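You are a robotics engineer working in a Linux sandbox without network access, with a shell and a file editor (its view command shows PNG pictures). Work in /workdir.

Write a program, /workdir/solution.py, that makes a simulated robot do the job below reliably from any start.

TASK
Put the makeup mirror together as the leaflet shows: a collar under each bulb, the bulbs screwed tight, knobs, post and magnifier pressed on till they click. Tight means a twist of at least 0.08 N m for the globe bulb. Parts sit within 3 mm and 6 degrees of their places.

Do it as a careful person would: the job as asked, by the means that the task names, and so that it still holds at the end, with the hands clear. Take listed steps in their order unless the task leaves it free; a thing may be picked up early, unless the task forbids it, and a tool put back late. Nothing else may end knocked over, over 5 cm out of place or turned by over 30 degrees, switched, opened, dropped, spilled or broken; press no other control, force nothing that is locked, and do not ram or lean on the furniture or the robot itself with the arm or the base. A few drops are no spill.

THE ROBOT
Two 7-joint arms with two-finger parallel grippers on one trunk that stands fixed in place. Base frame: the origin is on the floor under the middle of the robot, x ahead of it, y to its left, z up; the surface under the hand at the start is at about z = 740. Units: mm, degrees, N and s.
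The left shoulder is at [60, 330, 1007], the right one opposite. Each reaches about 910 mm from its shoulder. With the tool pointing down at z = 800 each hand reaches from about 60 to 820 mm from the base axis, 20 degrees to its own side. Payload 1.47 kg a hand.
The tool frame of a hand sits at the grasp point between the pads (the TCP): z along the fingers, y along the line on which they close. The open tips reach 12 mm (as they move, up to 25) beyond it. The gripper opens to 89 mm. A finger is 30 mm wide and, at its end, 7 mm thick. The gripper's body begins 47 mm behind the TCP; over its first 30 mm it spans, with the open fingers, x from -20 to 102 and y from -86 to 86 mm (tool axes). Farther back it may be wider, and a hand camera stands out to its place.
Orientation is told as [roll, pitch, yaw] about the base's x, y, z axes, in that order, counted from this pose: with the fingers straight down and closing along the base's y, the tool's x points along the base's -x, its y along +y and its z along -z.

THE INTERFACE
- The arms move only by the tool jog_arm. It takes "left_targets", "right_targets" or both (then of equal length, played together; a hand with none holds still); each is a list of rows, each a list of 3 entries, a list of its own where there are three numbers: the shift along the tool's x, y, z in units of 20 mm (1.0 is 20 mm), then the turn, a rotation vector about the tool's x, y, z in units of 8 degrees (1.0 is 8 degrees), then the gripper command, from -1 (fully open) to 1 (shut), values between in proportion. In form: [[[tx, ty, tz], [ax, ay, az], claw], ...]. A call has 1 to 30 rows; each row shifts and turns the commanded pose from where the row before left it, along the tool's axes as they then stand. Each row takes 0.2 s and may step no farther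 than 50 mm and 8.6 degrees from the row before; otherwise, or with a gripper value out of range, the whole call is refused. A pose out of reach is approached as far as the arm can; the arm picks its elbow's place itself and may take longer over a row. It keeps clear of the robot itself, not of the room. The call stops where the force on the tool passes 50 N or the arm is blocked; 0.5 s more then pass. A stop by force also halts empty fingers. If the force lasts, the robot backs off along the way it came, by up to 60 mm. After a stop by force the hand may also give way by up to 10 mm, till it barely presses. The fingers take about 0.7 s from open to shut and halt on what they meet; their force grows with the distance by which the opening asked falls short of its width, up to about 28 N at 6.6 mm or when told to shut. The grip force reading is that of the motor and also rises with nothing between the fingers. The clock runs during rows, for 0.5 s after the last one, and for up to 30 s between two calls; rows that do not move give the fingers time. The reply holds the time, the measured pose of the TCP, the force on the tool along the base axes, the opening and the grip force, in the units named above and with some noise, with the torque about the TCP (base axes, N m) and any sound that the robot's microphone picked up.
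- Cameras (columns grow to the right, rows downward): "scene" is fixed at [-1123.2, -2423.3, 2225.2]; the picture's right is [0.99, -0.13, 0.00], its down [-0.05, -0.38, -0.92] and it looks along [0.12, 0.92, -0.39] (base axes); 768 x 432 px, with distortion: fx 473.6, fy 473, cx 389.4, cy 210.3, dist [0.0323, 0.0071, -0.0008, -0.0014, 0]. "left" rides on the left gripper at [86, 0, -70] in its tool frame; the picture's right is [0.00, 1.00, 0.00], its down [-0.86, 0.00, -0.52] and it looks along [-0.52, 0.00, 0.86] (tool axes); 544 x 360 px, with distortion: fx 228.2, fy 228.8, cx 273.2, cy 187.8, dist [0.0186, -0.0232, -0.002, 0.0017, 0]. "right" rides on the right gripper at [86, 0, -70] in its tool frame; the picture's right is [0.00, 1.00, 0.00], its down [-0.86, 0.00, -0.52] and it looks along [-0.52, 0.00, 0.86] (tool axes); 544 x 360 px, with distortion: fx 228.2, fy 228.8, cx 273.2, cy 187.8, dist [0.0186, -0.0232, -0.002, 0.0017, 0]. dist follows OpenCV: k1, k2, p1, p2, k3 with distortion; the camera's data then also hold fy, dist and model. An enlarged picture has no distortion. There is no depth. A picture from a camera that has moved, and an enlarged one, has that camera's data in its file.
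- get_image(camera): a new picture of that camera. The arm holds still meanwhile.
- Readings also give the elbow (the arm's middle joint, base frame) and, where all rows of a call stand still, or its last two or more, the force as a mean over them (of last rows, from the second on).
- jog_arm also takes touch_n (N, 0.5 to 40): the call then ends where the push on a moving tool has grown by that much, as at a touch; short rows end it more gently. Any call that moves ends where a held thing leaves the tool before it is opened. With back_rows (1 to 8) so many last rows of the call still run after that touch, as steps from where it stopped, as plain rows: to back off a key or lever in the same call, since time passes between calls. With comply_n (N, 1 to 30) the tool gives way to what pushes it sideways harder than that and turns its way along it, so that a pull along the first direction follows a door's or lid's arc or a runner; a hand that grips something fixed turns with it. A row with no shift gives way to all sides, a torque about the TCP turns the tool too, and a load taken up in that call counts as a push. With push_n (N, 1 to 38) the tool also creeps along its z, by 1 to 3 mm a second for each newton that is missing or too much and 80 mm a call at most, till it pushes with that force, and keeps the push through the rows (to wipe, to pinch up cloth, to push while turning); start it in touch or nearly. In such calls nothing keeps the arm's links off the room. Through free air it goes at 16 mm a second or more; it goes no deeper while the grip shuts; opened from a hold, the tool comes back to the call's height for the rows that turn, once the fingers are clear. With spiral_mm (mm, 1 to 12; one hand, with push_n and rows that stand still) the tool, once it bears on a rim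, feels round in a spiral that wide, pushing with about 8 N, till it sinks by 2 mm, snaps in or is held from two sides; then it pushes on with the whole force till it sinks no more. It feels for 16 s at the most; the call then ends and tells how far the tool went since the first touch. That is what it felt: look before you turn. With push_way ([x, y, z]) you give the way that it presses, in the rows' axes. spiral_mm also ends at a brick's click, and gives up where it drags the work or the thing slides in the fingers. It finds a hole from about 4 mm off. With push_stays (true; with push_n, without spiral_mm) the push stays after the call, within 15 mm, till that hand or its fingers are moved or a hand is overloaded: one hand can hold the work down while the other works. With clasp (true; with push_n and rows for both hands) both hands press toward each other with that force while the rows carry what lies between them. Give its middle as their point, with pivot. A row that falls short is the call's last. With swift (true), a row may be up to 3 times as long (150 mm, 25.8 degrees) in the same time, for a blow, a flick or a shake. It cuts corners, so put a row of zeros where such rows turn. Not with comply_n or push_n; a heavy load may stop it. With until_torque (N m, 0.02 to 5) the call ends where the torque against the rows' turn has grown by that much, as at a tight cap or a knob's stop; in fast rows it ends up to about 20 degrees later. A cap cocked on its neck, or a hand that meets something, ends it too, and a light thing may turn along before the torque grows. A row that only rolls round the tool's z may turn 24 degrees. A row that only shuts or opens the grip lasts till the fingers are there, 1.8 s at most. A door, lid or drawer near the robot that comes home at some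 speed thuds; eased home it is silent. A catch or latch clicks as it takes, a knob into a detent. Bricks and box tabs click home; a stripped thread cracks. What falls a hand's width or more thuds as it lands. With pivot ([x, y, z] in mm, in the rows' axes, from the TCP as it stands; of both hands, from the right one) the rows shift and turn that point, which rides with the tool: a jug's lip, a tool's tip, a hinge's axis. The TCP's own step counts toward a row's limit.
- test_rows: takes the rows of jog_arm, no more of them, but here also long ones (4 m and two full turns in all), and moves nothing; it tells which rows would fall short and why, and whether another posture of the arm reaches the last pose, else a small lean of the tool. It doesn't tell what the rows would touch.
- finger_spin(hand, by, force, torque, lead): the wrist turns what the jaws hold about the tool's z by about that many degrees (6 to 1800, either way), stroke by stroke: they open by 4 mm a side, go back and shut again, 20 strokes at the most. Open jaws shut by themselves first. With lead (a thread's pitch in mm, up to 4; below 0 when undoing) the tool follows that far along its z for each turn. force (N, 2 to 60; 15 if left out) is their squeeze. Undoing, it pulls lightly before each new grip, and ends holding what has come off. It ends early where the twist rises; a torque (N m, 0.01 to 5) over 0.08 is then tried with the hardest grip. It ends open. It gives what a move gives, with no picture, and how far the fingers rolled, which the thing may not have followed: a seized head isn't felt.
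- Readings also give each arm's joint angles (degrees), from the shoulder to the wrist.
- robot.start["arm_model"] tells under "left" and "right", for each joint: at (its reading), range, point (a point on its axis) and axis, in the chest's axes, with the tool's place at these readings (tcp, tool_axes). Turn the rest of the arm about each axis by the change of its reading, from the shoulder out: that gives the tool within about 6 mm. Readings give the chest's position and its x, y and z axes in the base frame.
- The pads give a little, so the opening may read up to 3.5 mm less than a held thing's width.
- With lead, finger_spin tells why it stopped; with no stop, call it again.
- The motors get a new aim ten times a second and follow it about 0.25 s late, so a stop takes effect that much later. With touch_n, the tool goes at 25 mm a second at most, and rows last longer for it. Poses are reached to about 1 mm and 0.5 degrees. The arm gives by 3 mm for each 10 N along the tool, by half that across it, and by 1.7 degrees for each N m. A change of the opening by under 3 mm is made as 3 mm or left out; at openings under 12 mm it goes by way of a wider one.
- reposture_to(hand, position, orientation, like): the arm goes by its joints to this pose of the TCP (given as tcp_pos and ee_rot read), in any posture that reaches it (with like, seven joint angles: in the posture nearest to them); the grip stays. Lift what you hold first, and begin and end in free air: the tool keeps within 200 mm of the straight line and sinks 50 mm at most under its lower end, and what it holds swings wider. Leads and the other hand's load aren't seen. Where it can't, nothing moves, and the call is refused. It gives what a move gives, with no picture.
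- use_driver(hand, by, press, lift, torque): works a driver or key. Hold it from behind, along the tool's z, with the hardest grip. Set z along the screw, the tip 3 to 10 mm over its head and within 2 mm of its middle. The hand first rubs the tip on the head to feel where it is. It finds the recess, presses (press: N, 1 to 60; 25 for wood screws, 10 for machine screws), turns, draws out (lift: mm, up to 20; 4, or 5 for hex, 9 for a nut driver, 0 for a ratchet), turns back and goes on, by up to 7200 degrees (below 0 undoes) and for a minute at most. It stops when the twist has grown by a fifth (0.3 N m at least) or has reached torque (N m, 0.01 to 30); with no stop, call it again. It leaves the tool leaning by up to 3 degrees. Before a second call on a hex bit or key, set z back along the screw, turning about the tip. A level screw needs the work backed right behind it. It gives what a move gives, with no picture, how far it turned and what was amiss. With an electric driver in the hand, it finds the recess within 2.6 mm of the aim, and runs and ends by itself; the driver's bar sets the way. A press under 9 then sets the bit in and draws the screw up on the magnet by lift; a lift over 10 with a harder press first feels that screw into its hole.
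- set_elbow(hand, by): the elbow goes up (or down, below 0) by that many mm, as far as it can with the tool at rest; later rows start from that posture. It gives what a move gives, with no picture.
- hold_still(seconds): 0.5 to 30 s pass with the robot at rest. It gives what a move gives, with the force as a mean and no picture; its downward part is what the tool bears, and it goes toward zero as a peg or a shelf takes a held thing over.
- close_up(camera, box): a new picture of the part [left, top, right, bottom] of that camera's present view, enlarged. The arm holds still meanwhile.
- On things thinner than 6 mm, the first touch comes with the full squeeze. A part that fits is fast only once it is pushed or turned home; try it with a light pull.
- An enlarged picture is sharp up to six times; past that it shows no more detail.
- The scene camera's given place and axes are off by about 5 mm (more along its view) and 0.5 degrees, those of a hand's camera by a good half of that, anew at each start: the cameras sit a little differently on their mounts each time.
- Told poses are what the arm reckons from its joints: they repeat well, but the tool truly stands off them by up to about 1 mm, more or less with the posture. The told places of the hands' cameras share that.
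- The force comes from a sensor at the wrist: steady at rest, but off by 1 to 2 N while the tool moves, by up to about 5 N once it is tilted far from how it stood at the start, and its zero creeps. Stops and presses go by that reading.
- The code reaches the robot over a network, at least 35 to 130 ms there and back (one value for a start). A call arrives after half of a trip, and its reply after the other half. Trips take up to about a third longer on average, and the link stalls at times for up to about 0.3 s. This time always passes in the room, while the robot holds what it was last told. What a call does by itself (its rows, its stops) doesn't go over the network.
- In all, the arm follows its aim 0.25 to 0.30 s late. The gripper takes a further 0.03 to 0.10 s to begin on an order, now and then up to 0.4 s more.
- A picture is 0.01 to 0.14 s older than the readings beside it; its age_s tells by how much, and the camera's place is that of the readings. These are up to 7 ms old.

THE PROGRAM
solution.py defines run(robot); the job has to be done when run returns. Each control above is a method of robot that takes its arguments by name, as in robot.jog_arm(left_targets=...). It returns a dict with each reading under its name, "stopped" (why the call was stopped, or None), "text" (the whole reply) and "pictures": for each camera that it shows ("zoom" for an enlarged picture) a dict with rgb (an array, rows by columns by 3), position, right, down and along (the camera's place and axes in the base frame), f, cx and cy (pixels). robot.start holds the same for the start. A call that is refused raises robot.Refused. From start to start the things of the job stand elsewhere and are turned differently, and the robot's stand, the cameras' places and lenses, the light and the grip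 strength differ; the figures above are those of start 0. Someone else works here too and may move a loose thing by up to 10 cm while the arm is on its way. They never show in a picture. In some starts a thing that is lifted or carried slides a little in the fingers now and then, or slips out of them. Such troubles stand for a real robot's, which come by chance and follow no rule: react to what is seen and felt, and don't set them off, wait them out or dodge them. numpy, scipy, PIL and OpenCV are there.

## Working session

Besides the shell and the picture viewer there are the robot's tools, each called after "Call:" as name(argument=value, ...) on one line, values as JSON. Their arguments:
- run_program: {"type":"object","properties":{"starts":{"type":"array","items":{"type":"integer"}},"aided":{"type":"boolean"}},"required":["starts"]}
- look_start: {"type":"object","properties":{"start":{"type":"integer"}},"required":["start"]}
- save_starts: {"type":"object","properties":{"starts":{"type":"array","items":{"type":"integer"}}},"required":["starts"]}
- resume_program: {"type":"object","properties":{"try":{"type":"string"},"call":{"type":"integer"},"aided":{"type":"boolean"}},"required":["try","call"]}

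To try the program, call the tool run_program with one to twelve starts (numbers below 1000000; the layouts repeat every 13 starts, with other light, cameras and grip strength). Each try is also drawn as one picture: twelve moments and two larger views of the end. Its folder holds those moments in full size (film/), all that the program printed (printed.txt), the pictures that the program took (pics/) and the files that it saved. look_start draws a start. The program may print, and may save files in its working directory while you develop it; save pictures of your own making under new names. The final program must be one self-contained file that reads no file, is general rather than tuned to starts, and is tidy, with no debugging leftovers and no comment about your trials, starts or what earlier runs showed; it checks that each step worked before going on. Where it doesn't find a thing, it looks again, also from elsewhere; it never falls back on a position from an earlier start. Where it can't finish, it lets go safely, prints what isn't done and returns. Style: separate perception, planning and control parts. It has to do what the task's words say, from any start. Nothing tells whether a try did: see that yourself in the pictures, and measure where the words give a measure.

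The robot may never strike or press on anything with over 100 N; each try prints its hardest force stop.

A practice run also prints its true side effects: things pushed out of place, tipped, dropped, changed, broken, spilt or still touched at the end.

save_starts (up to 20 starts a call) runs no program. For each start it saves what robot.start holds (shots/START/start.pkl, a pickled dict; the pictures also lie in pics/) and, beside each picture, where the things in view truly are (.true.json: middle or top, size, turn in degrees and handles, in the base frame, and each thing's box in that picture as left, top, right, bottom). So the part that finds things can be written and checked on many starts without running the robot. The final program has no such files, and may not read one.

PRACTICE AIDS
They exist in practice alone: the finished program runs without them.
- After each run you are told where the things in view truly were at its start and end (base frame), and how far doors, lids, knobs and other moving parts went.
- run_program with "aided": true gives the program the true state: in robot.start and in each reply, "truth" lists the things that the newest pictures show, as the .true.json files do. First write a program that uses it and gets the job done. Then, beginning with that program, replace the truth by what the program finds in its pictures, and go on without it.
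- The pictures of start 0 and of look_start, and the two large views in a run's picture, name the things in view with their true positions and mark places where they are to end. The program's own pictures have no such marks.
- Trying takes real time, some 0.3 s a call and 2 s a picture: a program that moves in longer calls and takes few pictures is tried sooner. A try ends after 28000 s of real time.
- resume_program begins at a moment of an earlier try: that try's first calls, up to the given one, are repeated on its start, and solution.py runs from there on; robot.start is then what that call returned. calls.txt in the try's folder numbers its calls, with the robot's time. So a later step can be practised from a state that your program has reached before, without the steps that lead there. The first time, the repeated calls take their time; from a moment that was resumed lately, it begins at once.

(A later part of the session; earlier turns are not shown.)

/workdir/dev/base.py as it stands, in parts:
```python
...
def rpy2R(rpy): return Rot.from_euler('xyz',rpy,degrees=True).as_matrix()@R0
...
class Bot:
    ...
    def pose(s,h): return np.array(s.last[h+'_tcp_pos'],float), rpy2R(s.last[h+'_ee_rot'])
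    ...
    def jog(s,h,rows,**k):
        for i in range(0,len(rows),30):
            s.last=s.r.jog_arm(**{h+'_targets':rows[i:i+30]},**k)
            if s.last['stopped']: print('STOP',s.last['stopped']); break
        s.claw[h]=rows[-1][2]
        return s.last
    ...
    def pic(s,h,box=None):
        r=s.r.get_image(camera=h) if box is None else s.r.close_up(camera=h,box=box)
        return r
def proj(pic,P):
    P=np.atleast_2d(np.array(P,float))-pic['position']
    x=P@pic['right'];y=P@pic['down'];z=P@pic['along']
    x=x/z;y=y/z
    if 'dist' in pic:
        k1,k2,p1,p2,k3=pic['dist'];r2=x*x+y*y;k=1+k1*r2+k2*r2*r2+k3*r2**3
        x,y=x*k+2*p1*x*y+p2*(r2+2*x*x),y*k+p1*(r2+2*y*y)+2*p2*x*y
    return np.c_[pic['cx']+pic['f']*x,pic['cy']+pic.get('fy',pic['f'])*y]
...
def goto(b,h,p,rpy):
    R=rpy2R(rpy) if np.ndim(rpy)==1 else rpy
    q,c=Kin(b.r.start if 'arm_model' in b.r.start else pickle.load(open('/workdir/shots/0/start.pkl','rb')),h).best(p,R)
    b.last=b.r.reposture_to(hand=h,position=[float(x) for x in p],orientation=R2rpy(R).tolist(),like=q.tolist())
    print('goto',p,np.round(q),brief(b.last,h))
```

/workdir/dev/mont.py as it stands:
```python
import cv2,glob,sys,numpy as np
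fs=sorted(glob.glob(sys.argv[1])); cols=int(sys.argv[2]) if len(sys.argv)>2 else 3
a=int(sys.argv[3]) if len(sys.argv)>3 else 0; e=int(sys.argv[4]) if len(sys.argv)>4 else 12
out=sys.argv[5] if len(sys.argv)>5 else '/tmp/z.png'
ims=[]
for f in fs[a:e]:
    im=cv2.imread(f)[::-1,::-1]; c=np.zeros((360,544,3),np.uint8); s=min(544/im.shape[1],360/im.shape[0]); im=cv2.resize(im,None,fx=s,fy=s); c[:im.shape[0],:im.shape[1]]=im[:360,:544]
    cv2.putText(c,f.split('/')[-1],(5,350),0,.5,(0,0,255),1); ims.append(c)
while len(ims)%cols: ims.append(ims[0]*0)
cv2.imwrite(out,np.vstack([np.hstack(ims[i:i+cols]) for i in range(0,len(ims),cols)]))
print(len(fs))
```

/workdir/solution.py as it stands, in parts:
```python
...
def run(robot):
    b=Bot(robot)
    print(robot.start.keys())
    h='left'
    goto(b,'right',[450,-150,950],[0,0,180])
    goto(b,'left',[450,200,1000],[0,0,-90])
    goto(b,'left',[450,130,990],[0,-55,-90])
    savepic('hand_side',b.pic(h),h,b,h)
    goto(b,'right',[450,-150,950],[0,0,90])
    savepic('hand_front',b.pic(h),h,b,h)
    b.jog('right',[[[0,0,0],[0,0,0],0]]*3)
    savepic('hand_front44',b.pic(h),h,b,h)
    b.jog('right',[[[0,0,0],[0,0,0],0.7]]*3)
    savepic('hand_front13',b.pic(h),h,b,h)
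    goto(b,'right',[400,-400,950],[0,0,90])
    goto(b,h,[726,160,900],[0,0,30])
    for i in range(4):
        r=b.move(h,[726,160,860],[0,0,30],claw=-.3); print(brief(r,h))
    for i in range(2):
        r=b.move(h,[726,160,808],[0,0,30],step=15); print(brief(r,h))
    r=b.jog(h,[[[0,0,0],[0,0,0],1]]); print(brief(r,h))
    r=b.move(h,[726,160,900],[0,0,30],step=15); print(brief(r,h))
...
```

```bash
cd /workdir; grep -v STOP runs/006_start0/printed.txt | sed 's/| [a-z]* joints allow.*//' | cut -c1-250 | head -22;  python3 dev/mont.py 'runs/006_start0/pics/0[0-9][0-9]_[lz]*.png' 3 1 13 /tmp/z.png
```

```text
dict_keys(['stopped', 'text', 'time', 'left_tcp_pos', 'left_ee_rot', 'left_contact_force', 'left_ft_torque', 'left_gripper_width', 'left_gripper_force', 'left_joint angles', 'left_elbow', 'right_tcp_pos', 'right_ee_rot', 'right_contact_force', 'right
goto [450, -150, 950] [ 17.  -7.   7. 127.   1.  59.  24.] t=4.1 p=[450.0, -149.7, 950.3] r=[0.0, 0.2, 179.8] F=[0.0, -0.1, 0.0] T=[0.02, 0.0, 0.0] w=88.9 g=0.1 q=[23.0, -6.6, 1.8, 127.1, 0.1, 59.3, 24.9] | 
goto [450, 200, 1000] [ 16. -12.   2. 125.   1.  68. 108.] t=9.9 p=[449.9, 200.0, 1000.3] r=[0.0, -0.1, -90.0] F=[0.2, 0.2, 0.1] T=[-0.03, 0.04, 0.0] w=88.9 g=0.0 q=[16.2, -12.4, 2.1, 124.5, 0.6, 67.8, 108.0] | 
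goto [450, 130, 990] [  2.  -9.   1. 136.  62.  68.  60.] t=12.0 p=[449.9, 130.1, 989.8] r=[0.0, -55.2, -90.1] F=[0.9, 0.5, 0.0] T=[-0.06, 0.08, -0.11] w=88.9 g=0.1 q=[4.9, -9.4, -1.5, 136.1, 62.2, 67.5, 60.0] | 
goto [450, -150, 950] [ 37.  -7. -12. 127.  -2.  59. 116.] t=14.6 p=[450.0, -149.9, 950.4] r=[-0.1, 0.2, 90.2] F=[0.6, 0.5, 0.4] T=[-0.06, 0.08, 0.01] w=88.9 g=0.0 q=[36.0, -6.5, -10.8, 126.9, -1.6, 59.6, 115.9] | 
goto [400, -400, 950] [ -7. -23.  -4. 142.  -2.  61.  80.] t=20.5 p=[400.9, -399.1, 949.7] r=[0.0, 0.1, 90.1] F=[0.4, 0.2, 0.3] T=[-0.03, 0.06, 0.0] w=13.3 g=0.1 q=[-7.7, -22.8, -3.4, 142.2, -1.6, 60.5, 79.9] | 
goto [726, 160, 900] [  15.   51.   -1.   53.    1.   77. -136.] t=25.1 p=[726.1, 160.3, 899.3] r=[0.0, 0.1, 30.0] F=[0.1, 0.4, -0.1] T=[-0.05, 0.02, 0.01] w=88.9 g=0.0 q=[13.5, 50.8, 1.6, 52.8, -1.2, 76.4, -135.3] | 
t=26.7 p=[726.6, 160.2, 862.0] r=[0.0, 0.1, 30.0] F=[0.1, 0.3, 0.2] T=[-0.04, 0.02, 0.01] w=58.1 g=0.1 q=[13.3, 51.8, 1.8, 57.1, -1.5, 71.1, -135.1] 
t=28.3 p=[725.6, 158.9, 859.6] r=[-0.1, 0.0, 30.0] F=[0.1, 0.4, 0.2] T=[-0.05, 0.03, 0.02] w=58.1 g=0.0 q=[13.4, 51.6, 1.9, 58.0, -1.5, 70.4, -135.0] 
t=29.1 p=[725.7, 161.2, 859.5] r=[0.0, 0.1, 30.0] F=[0.4, 0.6, 0.0] T=[-0.08, 0.06, 0.01] w=58.1 g=0.0 q=[13.2, 51.5, 1.9, 58.1, -1.5, 70.4, -135.2] 
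t=29.9 p=[725.7, 159.6, 859.8] r=[0.3, -0.2, 30.0] F=[0.0, 0.3, -0.3] T=[-0.05, 0.02, 0.02] w=58.1 g=0.1 q=[13.6, 51.8, 1.7, 57.6, -1.8, 70.7, -134.7] 
t=31.3 p=[727.0, 159.9, 807.7] r=[-0.1, 0.0, 30.0] F=[-0.1, 0.2, -0.1] T=[-0.03, -0.02, 0.01] w=58.1 g=0.0 q=[13.0, 54.8, 2.2, 60.9, -1.9, 64.2, -134.8] 
t=32.1 p=[726.0, 160.0, 807.8] r=[-0.1, 0.0, 30.0] F=[0.1, 0.4, 0.0] T=[-0.06, 0.01, 0.0] w=58.1 g=0.0 q=[13.0, 54.5, 2.2, 61.5, -2.0, 63.9, -134.8] 
t=33.5 p=[725.9, 160.0, 807.9] r=[-0.1, 0.0, 30.0] F=[-0.1, 0.4, 0.2] T=[-0.05, 0.01, 0.01] w=39.8 g=28.0 q=[13.0, 54.5, 2.2, 61.5, -2.0, 64.0, -134.8] 
t=35.5 p=[724.9, 160.3, 899.6] r=[-0.1, 0.0, 30.0] F=[0.1, 0.2, -0.4] T=[-0.02, 0.01, 0.01] w=39.8 g=27.4 q=[12.8, 50.3, 3.0, 53.6, -2.3, 76.0, -134.7] 
t=37.1 p=[616.8, 50.1, 901.4] r=[0.0, 0.0, 30.0] F=[0.1, -0.2, 0.0] T=[0.04, 0.03, 0.01] w=39.8 g=27.5 q=[24.6, 33.2, 2.9, 81.9, -1.7, 64.9, -122.3] 
t=38.5 p=[617.2, 49.8, 851.5] r=[0.1, -0.1, 30.0] F=[0.0, -0.1, 0.0] T=[0.02, -0.02, 0.01] w=39.8 g=28.0 q=[24.4, 36.3, 3.1, 85.4, -2.4, 58.4, -121.9] 
t=39.3 p=[616.2, 50.2, 851.4] r=[0.1, -0.2, 30.0] F=[0.0, 0.1, -0.3] T=[0.0, -0.01, 0.01] w=39.8 g=27.7 q=[24.4, 36.1, 3.1, 85.8, -2.4, 58.2, -121.8] 
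t=41.5 p=[616.4, 49.7, 839.4] r=[-0.1, -0.2, 30.0] F=[-1.6, 1.2, -2.1] T=[-0.04, -0.06, 0.01] w=39.8 g=27.8 q=[24.2, 36.9, 3.2, 86.6, -2.4, 56.4, -121.8] 
t=58.8 p=[610.7, 50.4, 839.1] r=[-0.5, 0.5, 30.3] F=[-9.8, -9.9, 9.3] T=[-0.03, 0.14, 0.03] w=39.8 g=27.8 q=[22.6, 36.0, 5.2, 88.2, -2.8, 55.8, -121.3] 
t=60.2 p=[610.8, 50.1, 839.2] r=[-0.5, 0.5, 30.3] F=[0.1, -0.1, -0.2] T=[0.02, 0.02, 0.01] w=53.0 g=0.1 q=[22.7, 36.0, 5.2, 88.3, -2.9, 55.8, -121.3] 
[{'name': 'globe bulb', 'centre': [610.0, 50.0, 814.0], 'size': [40.0, 40.0, 61.0], 'yaw': -97.0, 'tilt': 0, 'foot_top_z': [784.0, 845.0]}]
14
```

View /tmp/z.png

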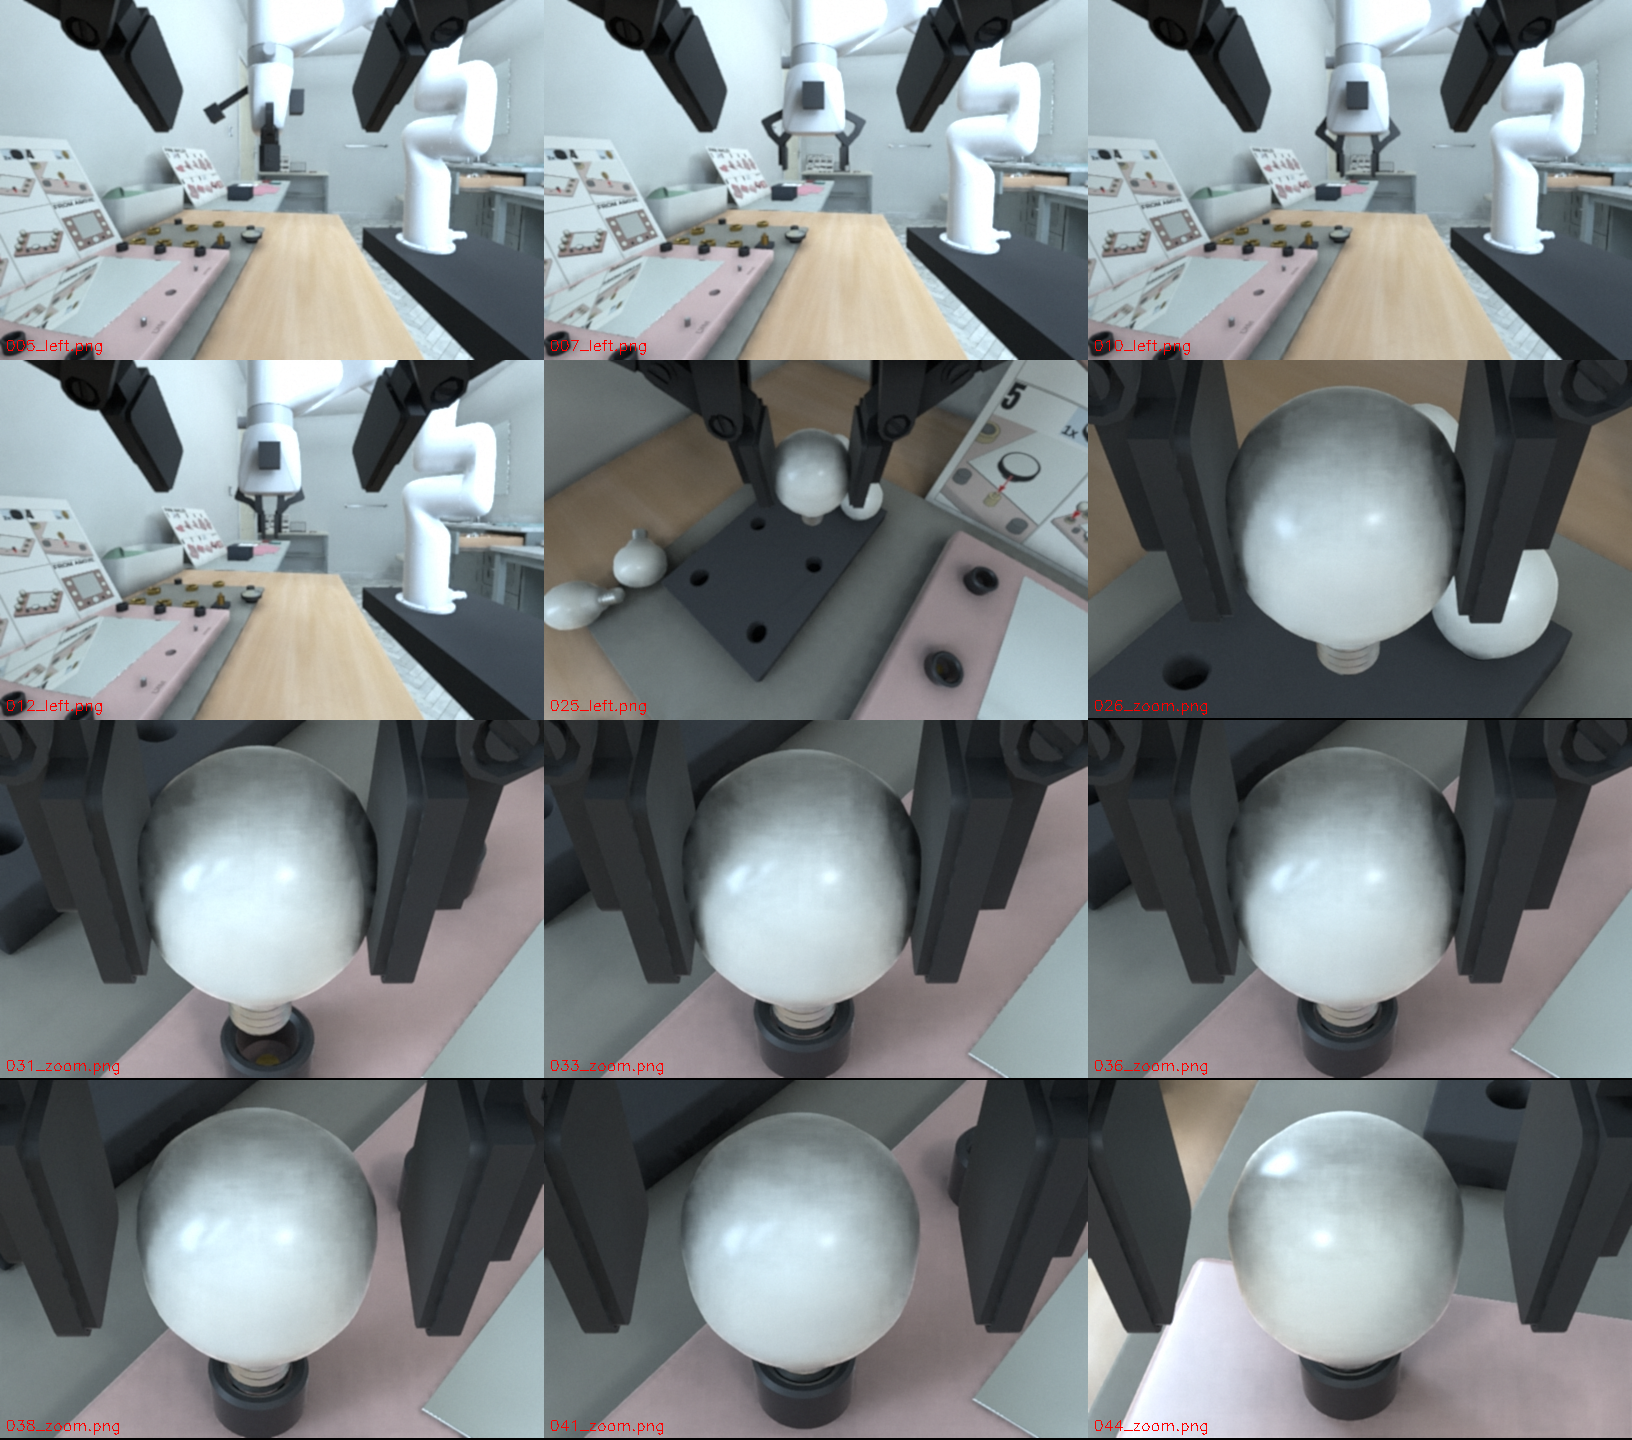

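```bash
cd /workdir; cat > /tmp/o.py <<'E'
import sys; sys.path.insert(0,'dev')
from base import *
def ortho(f,ax,res=0.8):
    d=pickle.load(open(f'runs/006_start0/{f}.pkl','rb')); pic=d['pic']; p=np.array(d['last']['right_tcp_pos']);R=rpy2R(d['last']['right_ee_rot'])
    xs=np.arange(-160,160,res); zs=np.arange(-330,50,res)
    X,Z=np.meshgrid(xs,zs)
    P=p+X.reshape(-1,1)*R[:,ax]+Z.reshape(-1,1)*R[:,2]
    uv=proj(pic,P).reshape(*X.shape,2).astype(np.float32)
    im=cv2.remap(pic['rgb'],uv[...,0],uv[...,1],cv2.INTER_CUBIC)
    for g in range(-150,151,50):
        cv2.line(im,(int((g+160)/res),0),(int((g+160)/res),800),(0,0,255),1)
        cv2.putText(im,str(g),(int((g+160)/res),20),0,.4,(0,0,255))
    for g in range(-300,51,50):
        cv2.line(im,(0,int((330+g)/res)),(900,int((330+g)/res)),(0,0,255),1)
        cv2.putText(im,str(g),(12,int((330+g)/res)),0,.4,(0,0,255))
    return im
cv2.imwrite('/tmp/z.png',np.hstack([ortho('hand_side',0),ortho('hand_front',1),ortho('hand_front44',1),ortho('hand_front13',1)])[...,::-1])
# leaflet corners by triangulation
import json
def load(f):
    j=json.load(open(f+'.json')); j={k:(np.array(v) if isinstance(v,list) else v) for k,v in j.items()}; j['rgb']=cv2.imread(f+'.png')[...,::-1]; return j
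def ray(p,u,v):
    d=p['along']+p['right']*(u-p['cx'])/p['f']+p['down']*(v-p['cy'])/p['f']; return p['position'],d/np.linalg.norm(d)
def tri(rs):
    A=sum(np.eye(3)-np.outer(d,d) for o,d in rs); b=sum((np.eye(3)-np.outer(d,d))@o for o,d in rs); return np.linalg.solve(A,b)
a=load('runs/003_start0/pics/003_zoom'); s=load('runs/006_start0/pics/005_left')
print('top right',tri([ray(a,543-935/2,357-27/2),ray(s,543-93,359-138)]))
print('bottom right',tri([ray(a,543-1025/2,357-662/2),ray(s,543-126,359-237)]))
o,d=ray(a,543-95/2,357-595/2); print('bottom left',o+d*(745-o[2])/d[2])
E
python3 /tmp/o.py
```

```text
top right [ 836.10306411 -264.38692797  996.15104734]
bottom right [ 808.2726298  -321.02901483  758.0419002 ]
bottom left [885.43962007  90.29699095 745.        ]
```

View /tmp/z.png

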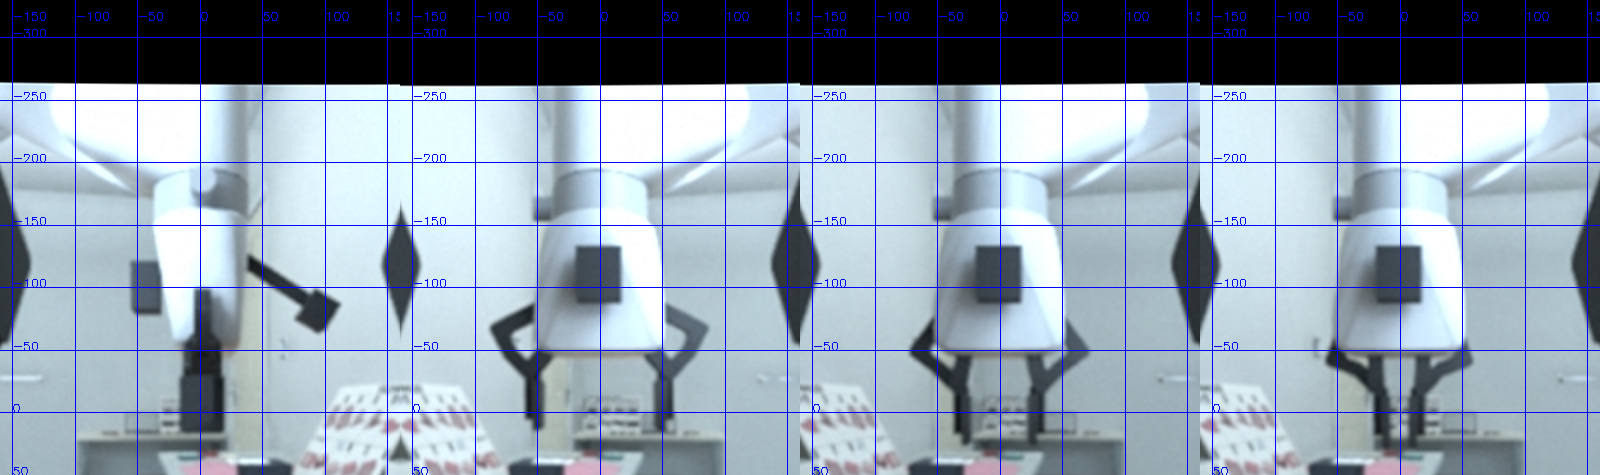

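```bash
cd /workdir; cat > /tmp/o.py <<'E'
import sys; sys.path.insert(0,'dev')
from base import *
res=3.0
def ortho(pic,z=742):
    xs=np.arange(1150,100,-res); ys=np.arange(900,-900,-res)
    Y,X=np.meshgrid(ys,xs)
    P=np.c_[X.ravel(),Y.ravel(),np.full(X.size,z)]
    uv=proj(pic,P).reshape(*X.shape,2).astype(np.float32)
    Q=P-pic['position']; ok=(np.hypot(Q@pic['right'],Q@pic['down'])<1.5*(Q@pic['along'])).reshape(X.shape)
    return cv2.remap(pic['rgb'],uv[...,0],uv[...,1],cv2.INTER_LINEAR)*ok[...,None],Y
ims=[]
for s in range(12):
    s=[0,1,2,3,4,5,6,7,9,10,11,12][s]
    d=pickle.load(open(f'shots/{s}/start.pkl','rb'))
    a,Y=ortho(d['pictures']['left']);b,_=ortho(d['pictures']['right'])
    im=np.where((((Y>-50)&(a.sum(2)>0))|(b.sum(2)==0))[...,None],a,b).astype(np.uint8).copy()
    for g in range(-800,801,200):
        cv2.line(im,(int((900-g)/res),0),(int((900-g)/res),800),(0,0,255),1); cv2.putText(im,str(g),(int((900-g)/res),12),0,.35,(255,255,0))
    for g in range(200,1100,200):
        cv2.line(im,(0,int((1150-g)/res)),(900,int((1150-g)/res)),(0,0,255),1); cv2.putText(im,str(g),(2,int((1150-g)/res)),0,.35,(255,255,0))
    cv2.putText(im,str(s),(10,340),0,1,(255,0,0),2)
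    ims.append(im)
cv2.imwrite('/tmp/z.png',np.vstack([np.hstack(ims[i:i+3]) for i in range(0,12,3)])[...,::-1])
E
python3 /tmp/o.py
```

```text
(no output)
```

View /tmp/z.png

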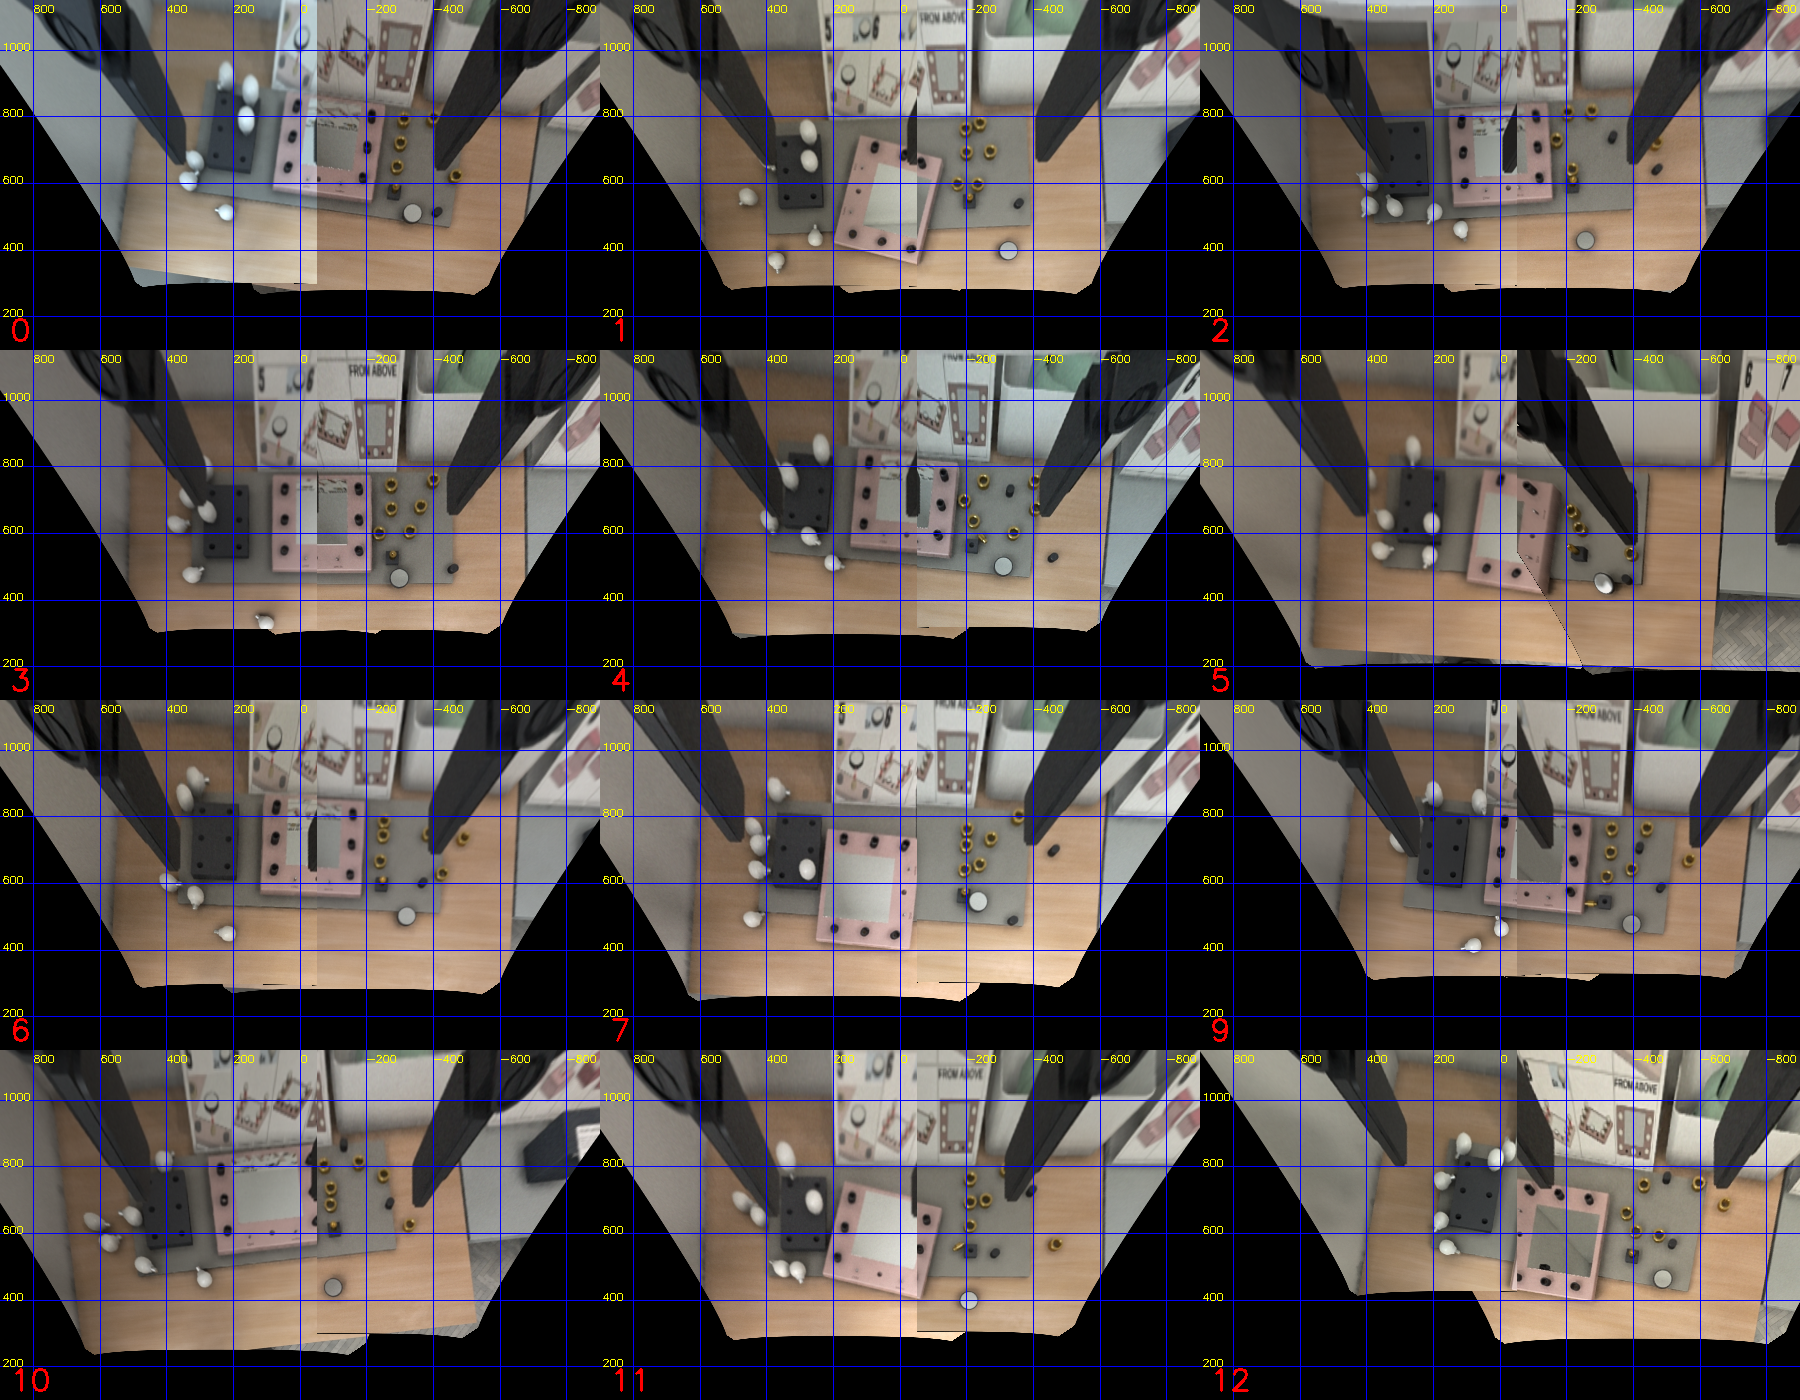

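```bash
cd /workdir; cat > /tmp/a.py <<'E'
def camgoto(b,h,cam,target,yaw):
    d=np.array(target,float)-cam; d/=np.linalg.norm(d)
    R=rpy2R([0,31.1,yaw])
    a=R@np.array([-.517,0,.856]); ax=np.cross(a,d); R=Rot.from_rotvec(ax/max(1e-9,np.linalg.norm(ax))*np.arcsin(np.linalg.norm(ax))).as_matrix()@R
    goto(b,h,np.array(cam)-R@[86,0,-70],R)
def run(robot):
    b=Bot(robot)
    out={'truth':robot.start['truth'],'views':[],'fingers':[]}
    for h,s in (('right',-1),('left',1)):
        goto(b,h,[300,s*(240 if s>0 else 330),1000],[0,0,180])
    for h,s in (('right',-1),('left',1)):
        views=[((500,-150,1060),(500,-150)),((720,-150,1060),(720,-150)),((720,-450,1060),(720,-450)),((500,-450,1060),(500,-450))] if s<0 else [((500,100,1060),(500,100)),((720,100,1060),(720,100)),((700,200,1080),(720,380)),((500,200,1080),(500,380))]
        for cam,t in views:
            camgoto(b,h,np.array(cam,float),[*t,745],180)
            r=b.pic(h); out['views'].append(dict(pic=r['pictures'][h],pose=b.pose(h),hand=h,width=b.last[h+'_gripper_width'],truth=r['truth']))
        goto(b,h,[400,-400 if s<0 else 170,900],[0,0,180+s*30])
        for c,boxes in ((-1,[[120,205,270,305],[275,205,425,305]]),(0,[[197,205,347,305]])):
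            b.jog(h,[[[0,0,0],[0,0,0],c]]*4)
            for box in boxes:
                r=b.pic(h,box); out['fingers'].append(dict(pic=r['pictures']['zoom'],pose=b.pose(h),hand=h,width=b.last[h+'_gripper_width']))
        b.jog(h,[[[0,0,0],[0,0,0],-1]])
        goto(b,h,[300,s*(240 if s>0 else 330),1000],[0,0,180])
    pickle.dump(out,open('data.pkl','wb'))
E
cat dev/base.py dev/kin0.py /tmp/a.py > solution.py
```

```text
(no output)
```

Call:
run_program(starts=[13,14,15,16,17,18,19,20,21,22,23,25], aided=true)

```text
start 13: the program ran to its end; ended at 37 s after 34 calls; force stops 0; side effects: none; picture: runs/007_start13/film.png
truly, at the start (base frame, mm): makeup mirror middle [681.0, -81.0, 769.0], turned -98.0 degrees; bulb collar middle [635.0, -285.0, 755.0], turned -98.0 degrees; bulb collar middle [609.0, -453.0, 755.0], turned 5.0 degrees; bulb collar middle [702.0, -295.0, 755.0], turned -98.0 degrees; bulb collar middle [678.0, -418.0, 755.0], turned -138.0 degrees; bulb collar middle [769.0, -304.0, 755.0], turned -98.0 degrees; bulb collar middle [773.0, -389.0, 755.0], turned 114.0 degrees; globe bulb middle [651.0, 310.0, 769.0], turned 122.0 degrees; globe bulb middle [726.0, 160.0, 784.0], turned -98.0 degrees; globe bulb middle [800.0, 149.0, 784.0], turned -98.0 degrees; globe bulb middle [511.0, 225.0, 757.0], turned 180.0 degrees; globe bulb middle [596.0, 314.0, 769.0], turned -47.0 degrees; globe bulb middle [868.0, 221.0, 769.0], turned 144.0 degrees; control knob middle [506.0, -400.0, 757.0], turned -89.0 degrees; control knob middle [742.0, -479.0, 757.0], turned -31.0 degrees; magnifier post middle [563.0, -277.0, 770.0], turned -98.0 degrees
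truly, at the end (base frame, mm): makeup mirror middle [681.0, -81.0, 769.0], turned -98.0 degrees; bulb collar middle [635.0, -285.0, 755.0], turned -98.0 degrees; bulb collar middle [609.0, -453.0, 755.0], turned 5.0 degrees; bulb collar middle [702.0, -295.0, 755.0], turned -98.0 degrees; bulb collar middle [678.0, -418.0, 755.0], turned -138.0 degrees; bulb collar middle [769.0, -304.0, 755.0], turned -98.0 degrees; bulb collar middle [773.0, -389.0, 755.0], turned 114.0 degrees; globe bulb middle [651.0, 310.0, 769.0], turned 122.0 degrees; globe bulb middle [726.0, 160.0, 784.0], turned -98.0 degrees; globe bulb middle [800.0, 149.0, 784.0], turned -98.0 degrees; globe bulb middle [511.0, 225.0, 757.0], turned 180.0 degrees; globe bulb middle [596.0, 314.0, 769.0], turned -47.0 degrees; control knob middle [506.0, -400.0, 757.0], turned -89.0 degrees; control knob middle [742.0, -479.0, 757.0], turned -31.0 degrees; magnifier middle [497.0, -325.0, 759.0], turned 153.0 degrees
8. -18.  26.  32.] t=11.0 p=[682.8, -149.9, 955.8] r=[-0.1, 31.0, -179.9] F=[0.4, 0.4, -0.1] T=[-0.04, 0.05, -0.03] w=88.9 g=0.0 q=[20.5, 17.5, -3.5, 108.2, -18.2, 25.6, 31.9] | 
goto [ 682.57446852 -450.          955.6193045 ] [-12.  15.   1. 113.  15.  23. -24.] t=12.9 p=[682.5, -450.3, 955.8] r=[-0.1, 31.1, -179.9] F=[1.0, 0.3, 0.0] T=[-0.04, 0.13, -0.03] w=88.9 g=0.0 q=[-15.4, 14.8, 4.0, 112.6, 13.5, 22.7, -23.1] | 
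goto [ 462.57446852 -450.          955.6193045 ] [ -9. -26.  -9. 155.  16.  21. -32.] t=14.7 p=[462.4, -449.9, 955.7] r=[0.0, 31.2, 180.0] F=[1.1, 0.6, 0.2] T=[-0.07, 0.16, -0.06] w=88.9 g=0.1 q=[-9.7, -25.9, -8.9, 155.5, 15.8, 21.1, -32.0] | 
goto [400, -400, 900] [ -7. -19.  -5. 148.  -2.  51.  20.] t=16.5 p=[399.7, -400.1, 900.3] r=[-0.2, -0.1, 150.2] F=[-0.1, 0.0, -0.2] T=[0.01, -0.01, 0.0] w=88.9 g=0.1 q=[-7.1, -18.8, -4.6, 147.6, -1.6, 51.2, 19.4] | 
goto [300, -330, 1000] [  0. -49.  -0. 150.  -0.  79.   0.] t=22.6 p=[299.5, -330.0, 999.7] r=[0.2, 0.4, 179.8] F=[-0.1, 0.1, 0.3] T=[-0.02, -0.02, -0.01] w=88.6 g=0.1 q=[0.1, -49.5, 0.1, 150.8, -0.2, 78.3, 0.4] | 
goto [462.57446852 100.         955.6193045 ] [ 27. -14.   7. 144. -33.  28.  60.] t=24.3 p=[462.8, 99.6, 955.3] r=[-0.1, 31.2, -179.9] F=[-0.5, 0.6, -0.1] T=[-0.08, -0.08, -0.05] w=88.9 g=0.0 q=[25.9, -14.3, 7.6, 143.4, -33.1, 28.3, 60.3] | 
goto [682.57446852 100.         955.6193045 ] [ 22.  21.  -0. 103. -23.  29.  40.] t=26.1 p=[682.6, 100.3, 955.2] r=[0.1, 31.2, -179.9] F=[-0.4, 0.8, -0.2] T=[-0.1, -0.07, -0.07] w=88.9 g=0.2 q=[22.4, 20.7, -0.3, 103.1, -23.4, 29.0, 40.0] | 
goto [668.11125866 249.83616627 986.21586111] [ 25.  12. -10. 111. -52.  39.  44.] t=27.6 p=[668.0, 250.0, 986.0] r=[-33.0, 30.1, 162.7] F=[-0.8, 0.9, 0.0] T=[-0.1, -0.09, -0.13] w=88.9 g=0.1 q=[26.1, 11.6, -11.6, 111.6, -52.2, 38.8, 43.9] | 
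goto [462.57446895 249.41008872 988.05451202] [  7. -25.  17. 147. -42.  45.  44.] t=29.3 p=[462.5, 250.0, 987.7] r=[-32.2, 27.2, 163.9] F=[-0.7, 0.7, 0.0] T=[-0.09, -0.08, -0.11] w=88.9 g=0.0 q=[7.0, -25.5, 17.6, 147.3, -42.4, 44.4, 43.8] | 
goto [400, 170, 900] [ 29. -13.  -3. 142.  -1.  51.  56.] t=30.9 p=[400.2, 169.2, 899.8] r=[0.2, 0.1, -150.1] F=[-0.1, 0.0, 0.0] T=[-0.01, -0.01, 0.0] w=88.9 g=0.1 q=[27.6, -12.9, -2.3, 142.4, -0.6, 50.3, 55.6] | 
goto [300, 240, 1000] [ 20. -45.   1. 149.   1.  77.  20.] t=36.9 p=[299.6, 240.2, 1000.3] r=[0.1, 0.0, -180.0] F=[0.0, 0.1, 0.3] T=[-0.01, -0.02, -0.01] w=88.9 g=0.1 q=[18.8, -45.3, 1.3, 148.5, 1.0, 76.7, 19.5] |

start 14: the program ran to its end; ended at 41 s after 34 calls; force stops 0; side effects: none; picture: runs/007_start14/film.png
truly, at the start (base frame, mm): makeup mirror middle [537.0, 32.0, 768.0], turned 166.0 degrees; bulb collar middle [593.0, -172.0, 755.0], turned 14.0 degrees; bulb collar middle [591.0, -229.0, 755.0], turned -163.0 degrees; bulb collar middle [683.0, -198.0, 755.0], turned -88.0 degrees; bulb collar middle [686.0, -266.0, 755.0], turned -88.0 degrees; bulb collar middle [751.0, -195.0, 755.0], turned -88.0 degrees; bulb collar middle [768.0, -237.0, 755.0], turned 116.0 degrees; globe bulb middle [445.0, 248.0, 760.0], turned 1.0 degrees; globe bulb middle [626.0, 254.0, 784.0], turned -88.0 degrees; globe bulb middle [701.0, 256.0, 784.0], turned -88.0 degrees; globe bulb middle [363.0, 358.0, 760.0], turned -82.0 degrees; globe bulb middle [551.0, 448.0, 757.0], turned 138.0 degrees; globe bulb middle [648.0, 375.0, 769.0], turned -55.0 degrees; control knob middle [536.0, -346.0, 757.0], turned 99.0 degrees; control knob middle [715.0, -453.0, 748.0], turned 1.0 degrees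; magnifier post middle [543.0, -205.0, 770.0], turned -88.0 degrees
truly, at the end (base frame, mm): makeup mirror middle [537.0, 32.0, 768.0], turned 166.0 degrees; bulb collar middle [593.0, -172.0, 755.0], turned 14.0 degrees; bulb collar middle [591.0, -229.0, 755.0], turned -163.0 degrees; bulb collar middle [683.0, -198.0, 755.0], turned -88.0 degrees; bulb collar middle [686.0, -266.0, 755.0], turned -88.0 degrees; bulb collar middle [751.0, -195.0, 755.0], turned -88.0 degrees; bulb collar middle [768.0, -237.0, 755.0], turned 116.0 degrees; globe bulb middle [445.0, 248.0, 760.0], turned 1.0 degrees; globe bulb middle [626.0, 254.0, 784.0], turned -88.0 degrees; globe bulb middle [701.0, 256.0, 784.0], turned -88.0 degrees; globe bulb middle [363.0, 358.0, 760.0], turned -82.0 degrees; globe bulb middle [551.0, 448.0, 757.0], turned 138.0 degrees; globe bulb middle [648.0, 375.0, 769.0], turned -55.0 degrees; control knob middle [715.0, -453.0, 748.0], turned 1.0 degrees; magnifier middle [401.0, -315.0, 750.0], turned -61.0 degrees
1.  18.  -4. 108. -18.  25.  32.] t=11.5 p=[683.3, -150.2, 955.2] r=[-0.3, 31.1, 179.9] F=[-2.1, 1.0, -0.1] T=[-0.15, -0.3, -0.1] w=88.8 g=0.0 q=[21.5, 17.6, -4.5, 108.2, -17.6, 25.3, 31.6] | 
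goto [ 682.57446852 -450.          955.6193045 ] [-12.  15.   1. 113.  15.  23. -24.] t=13.7 p=[681.9, -450.4, 955.9] r=[-0.2, 31.2, -179.9] F=[-1.7, 1.5, 0.2] T=[-0.2, -0.22, -0.13] w=88.8 g=0.1 q=[-14.7, 14.7, 3.3, 112.7, 14.5, 22.7, -23.8] | 
goto [ 462.57446852 -450.          955.6193045 ] [ -9. -26.  -9. 155.  16.  21. -32.] t=15.7 p=[462.4, -450.2, 955.3] r=[0.2, 31.2, -179.8] F=[-1.3, 1.1, 0.6] T=[-0.17, -0.13, -0.12] w=88.8 g=0.1 q=[-9.1, -25.8, -9.6, 155.5, 15.1, 20.9, -31.7] | 
goto [400, -400, 900] [ -7. -19.  -5. 148.  -2.  51.  20.] t=17.7 p=[399.6, -399.9, 900.2] r=[0.0, 0.1, 150.1] F=[-0.9, 0.0, 0.4] T=[0.02, -0.1, 0.0] w=88.8 g=0.2 q=[-6.7, -18.9, -4.9, 147.6, -2.0, 51.1, 19.9] | 
goto [300, -330, 1000] [  0. -49.  -0. 151.  -0.  79.   0.] t=24.1 p=[299.8, -329.4, 1000.0] r=[0.0, 0.1, -179.7] F=[0.0, 0.2, 0.5] T=[-0.03, 0.01, 0.0] w=88.8 g=0.1 q=[0.3, -49.2, -0.1, 150.6, -0.1, 78.6, 0.0] | 
goto [462.57446852 100.         955.6193045 ] [ 27. -14.   7. 144. -33.  28.  60.] t=25.9 p=[462.2, 99.7, 954.9] r=[-0.1, 31.0, -179.9] F=[0.1, -0.3, -0.2] T=[0.03, 0.01, 0.03] w=88.8 g=0.0 q=[25.9, -14.3, 7.7, 143.5, -32.9, 28.3, 60.0] | 
goto [682.57446852 100.         955.6193045 ] [ 22.  21.  -0. 103. -23.  29.  40.] t=28.4 p=[682.0, 100.0, 955.7] r=[0.1, 31.2, -179.8] F=[0.4, -0.2, -0.1] T=[0.03, 0.04, 0.03] w=88.8 g=0.0 q=[22.5, 20.5, -0.5, 103.3, -23.5, 28.9, 40.2] | 
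goto [668.11125866 249.83616627 986.21586111] [ 25.  12. -10. 111. -52.  39.  44.] t=30.8 p=[668.1, 249.5, 986.5] r=[-32.9, 30.2, 162.8] F=[0.6, -0.1, 0.1] T=[0.01, 0.06, 0.05] w=88.8 g=0.2 q=[26.0, 11.6, -11.6, 111.5, -52.1, 38.8, 43.9] | 
goto [462.57446895 249.41008872 988.05451202] [  7. -25.  17. 147. -42.  45.  44.] t=32.7 p=[461.7, 249.1, 988.1] r=[-32.1, 27.1, 164.0] F=[0.4, 0.0, 0.2] T=[-0.01, 0.06, 0.04] w=88.8 g=0.0 q=[7.2, -25.5, 17.6, 147.2, -42.2, 44.7, 43.9] | 
goto [400, 170, 900] [ 29. -13.  -3. 142.  -1.  51.  56.] t=34.5 p=[400.1, 169.4, 899.9] r=[0.0, 0.3, -149.8] F=[0.4, -0.6, 0.0] T=[0.09, 0.06, 0.01] w=88.8 g=0.1 q=[28.7, -12.9, -3.2, 142.3, -1.3, 50.4, 56.6] | 
goto [300, 240, 1000] [ 20. -45.   1. 149.   1.  77.  20.] t=41.2 p=[299.6, 240.0, 1000.7] r=[0.2, 0.1, -179.9] F=[0.4, -0.3, 0.0] T=[0.05, 0.04, 0.01] w=88.8 g=0.0 q=[18.9, -45.4, 1.1, 148.6, 1.0, 76.6, 19.5] |

start 15: the program ran to its end; ended at 40 s after 34 calls; force stops 0; side effects: none; picture: runs/007_start15/film.png
truly, at the start (base frame, mm): makeup mirror middle [658.0, 0.0, 769.0], turned -87.0 degrees; bulb collar middle [626.0, -213.0, 755.0], turned -170.0 degrees; bulb collar middle [714.0, -464.0, 746.0], turned -115.0 degrees; bulb collar middle [710.0, -169.0, 755.0], turned -85.0 degrees; bulb collar middle [836.0, -434.0, 746.0], turned -57.0 degrees; bulb collar middle [788.0, -202.0, 755.0], turned -87.0 degrees; bulb collar middle [792.0, -269.0, 755.0], turned -87.0 degrees; globe bulb middle [489.0, 202.0, 769.0], turned 79.0 degrees; globe bulb middle [508.0, 383.0, 769.0], turned 146.0 degrees; globe bulb middle [767.0, 396.0, 769.0], turned 132.0 degrees; globe bulb middle [446.0, 118.0, 757.0], turned -123.0 degrees; globe bulb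 middle [519.0, 313.0, 769.0], turned 9.0 degrees; globe bulb middle [589.0, 388.0, 769.0], turned 28.0 degrees; control knob middle [636.0, -467.0, 748.0], turned -161.0 degrees; control knob middle [720.0, -330.0, 757.0], turned 59.0 degrees; magnifier post middle [581.0, -215.0, 770.0], turned -87.0 degrees
truly, at the end (base frame, mm): makeup mirror middle [658.0, 0.0, 769.0], turned -87.0 degrees; bulb collar middle [626.0, -213.0, 755.0], turned -170.0 degrees; bulb collar middle [714.0, -464.0, 746.0], turned -115.0 degrees; bulb collar middle [710.0, -169.0, 755.0], turned -85.0 degrees; bulb collar middle [836.0, -434.0, 746.0], turned -57.0 degrees; bulb collar middle [788.0, -202.0, 755.0], turned -87.0 degrees; bulb collar middle [792.0, -269.0, 755.0], turned -87.0 degrees; globe bulb middle [489.0, 202.0, 769.0], turned 79.0 degrees; globe bulb middle [508.0, 383.0, 769.0], turned 146.0 degrees; globe bulb middle [767.0, 396.0, 769.0], turned 132.0 degrees; globe bulb middle [446.0, 118.0, 757.0], turned -123.0 degrees; globe bulb middle [519.0, 313.0, 769.0], turned 9.0 degrees; globe bulb middle [589.0, 388.0, 769.0], turned 28.0 degrees; control knob middle [636.0, -467.0, 748.0], turned -161.0 degrees; magnifier middle [422.0, -252.0, 750.0], turned -133.0 degrees
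 21.  18.  -4. 108. -18.  26.  32.] t=11.9 p=[681.6, -150.0, 955.3] r=[0.1, 31.2, 179.9] F=[0.1, -0.2, 0.2] T=[0.04, 0.02, 0.03] w=88.8 g=0.1 q=[21.4, 17.4, -4.3, 108.5, -18.6, 25.4, 32.6] | 
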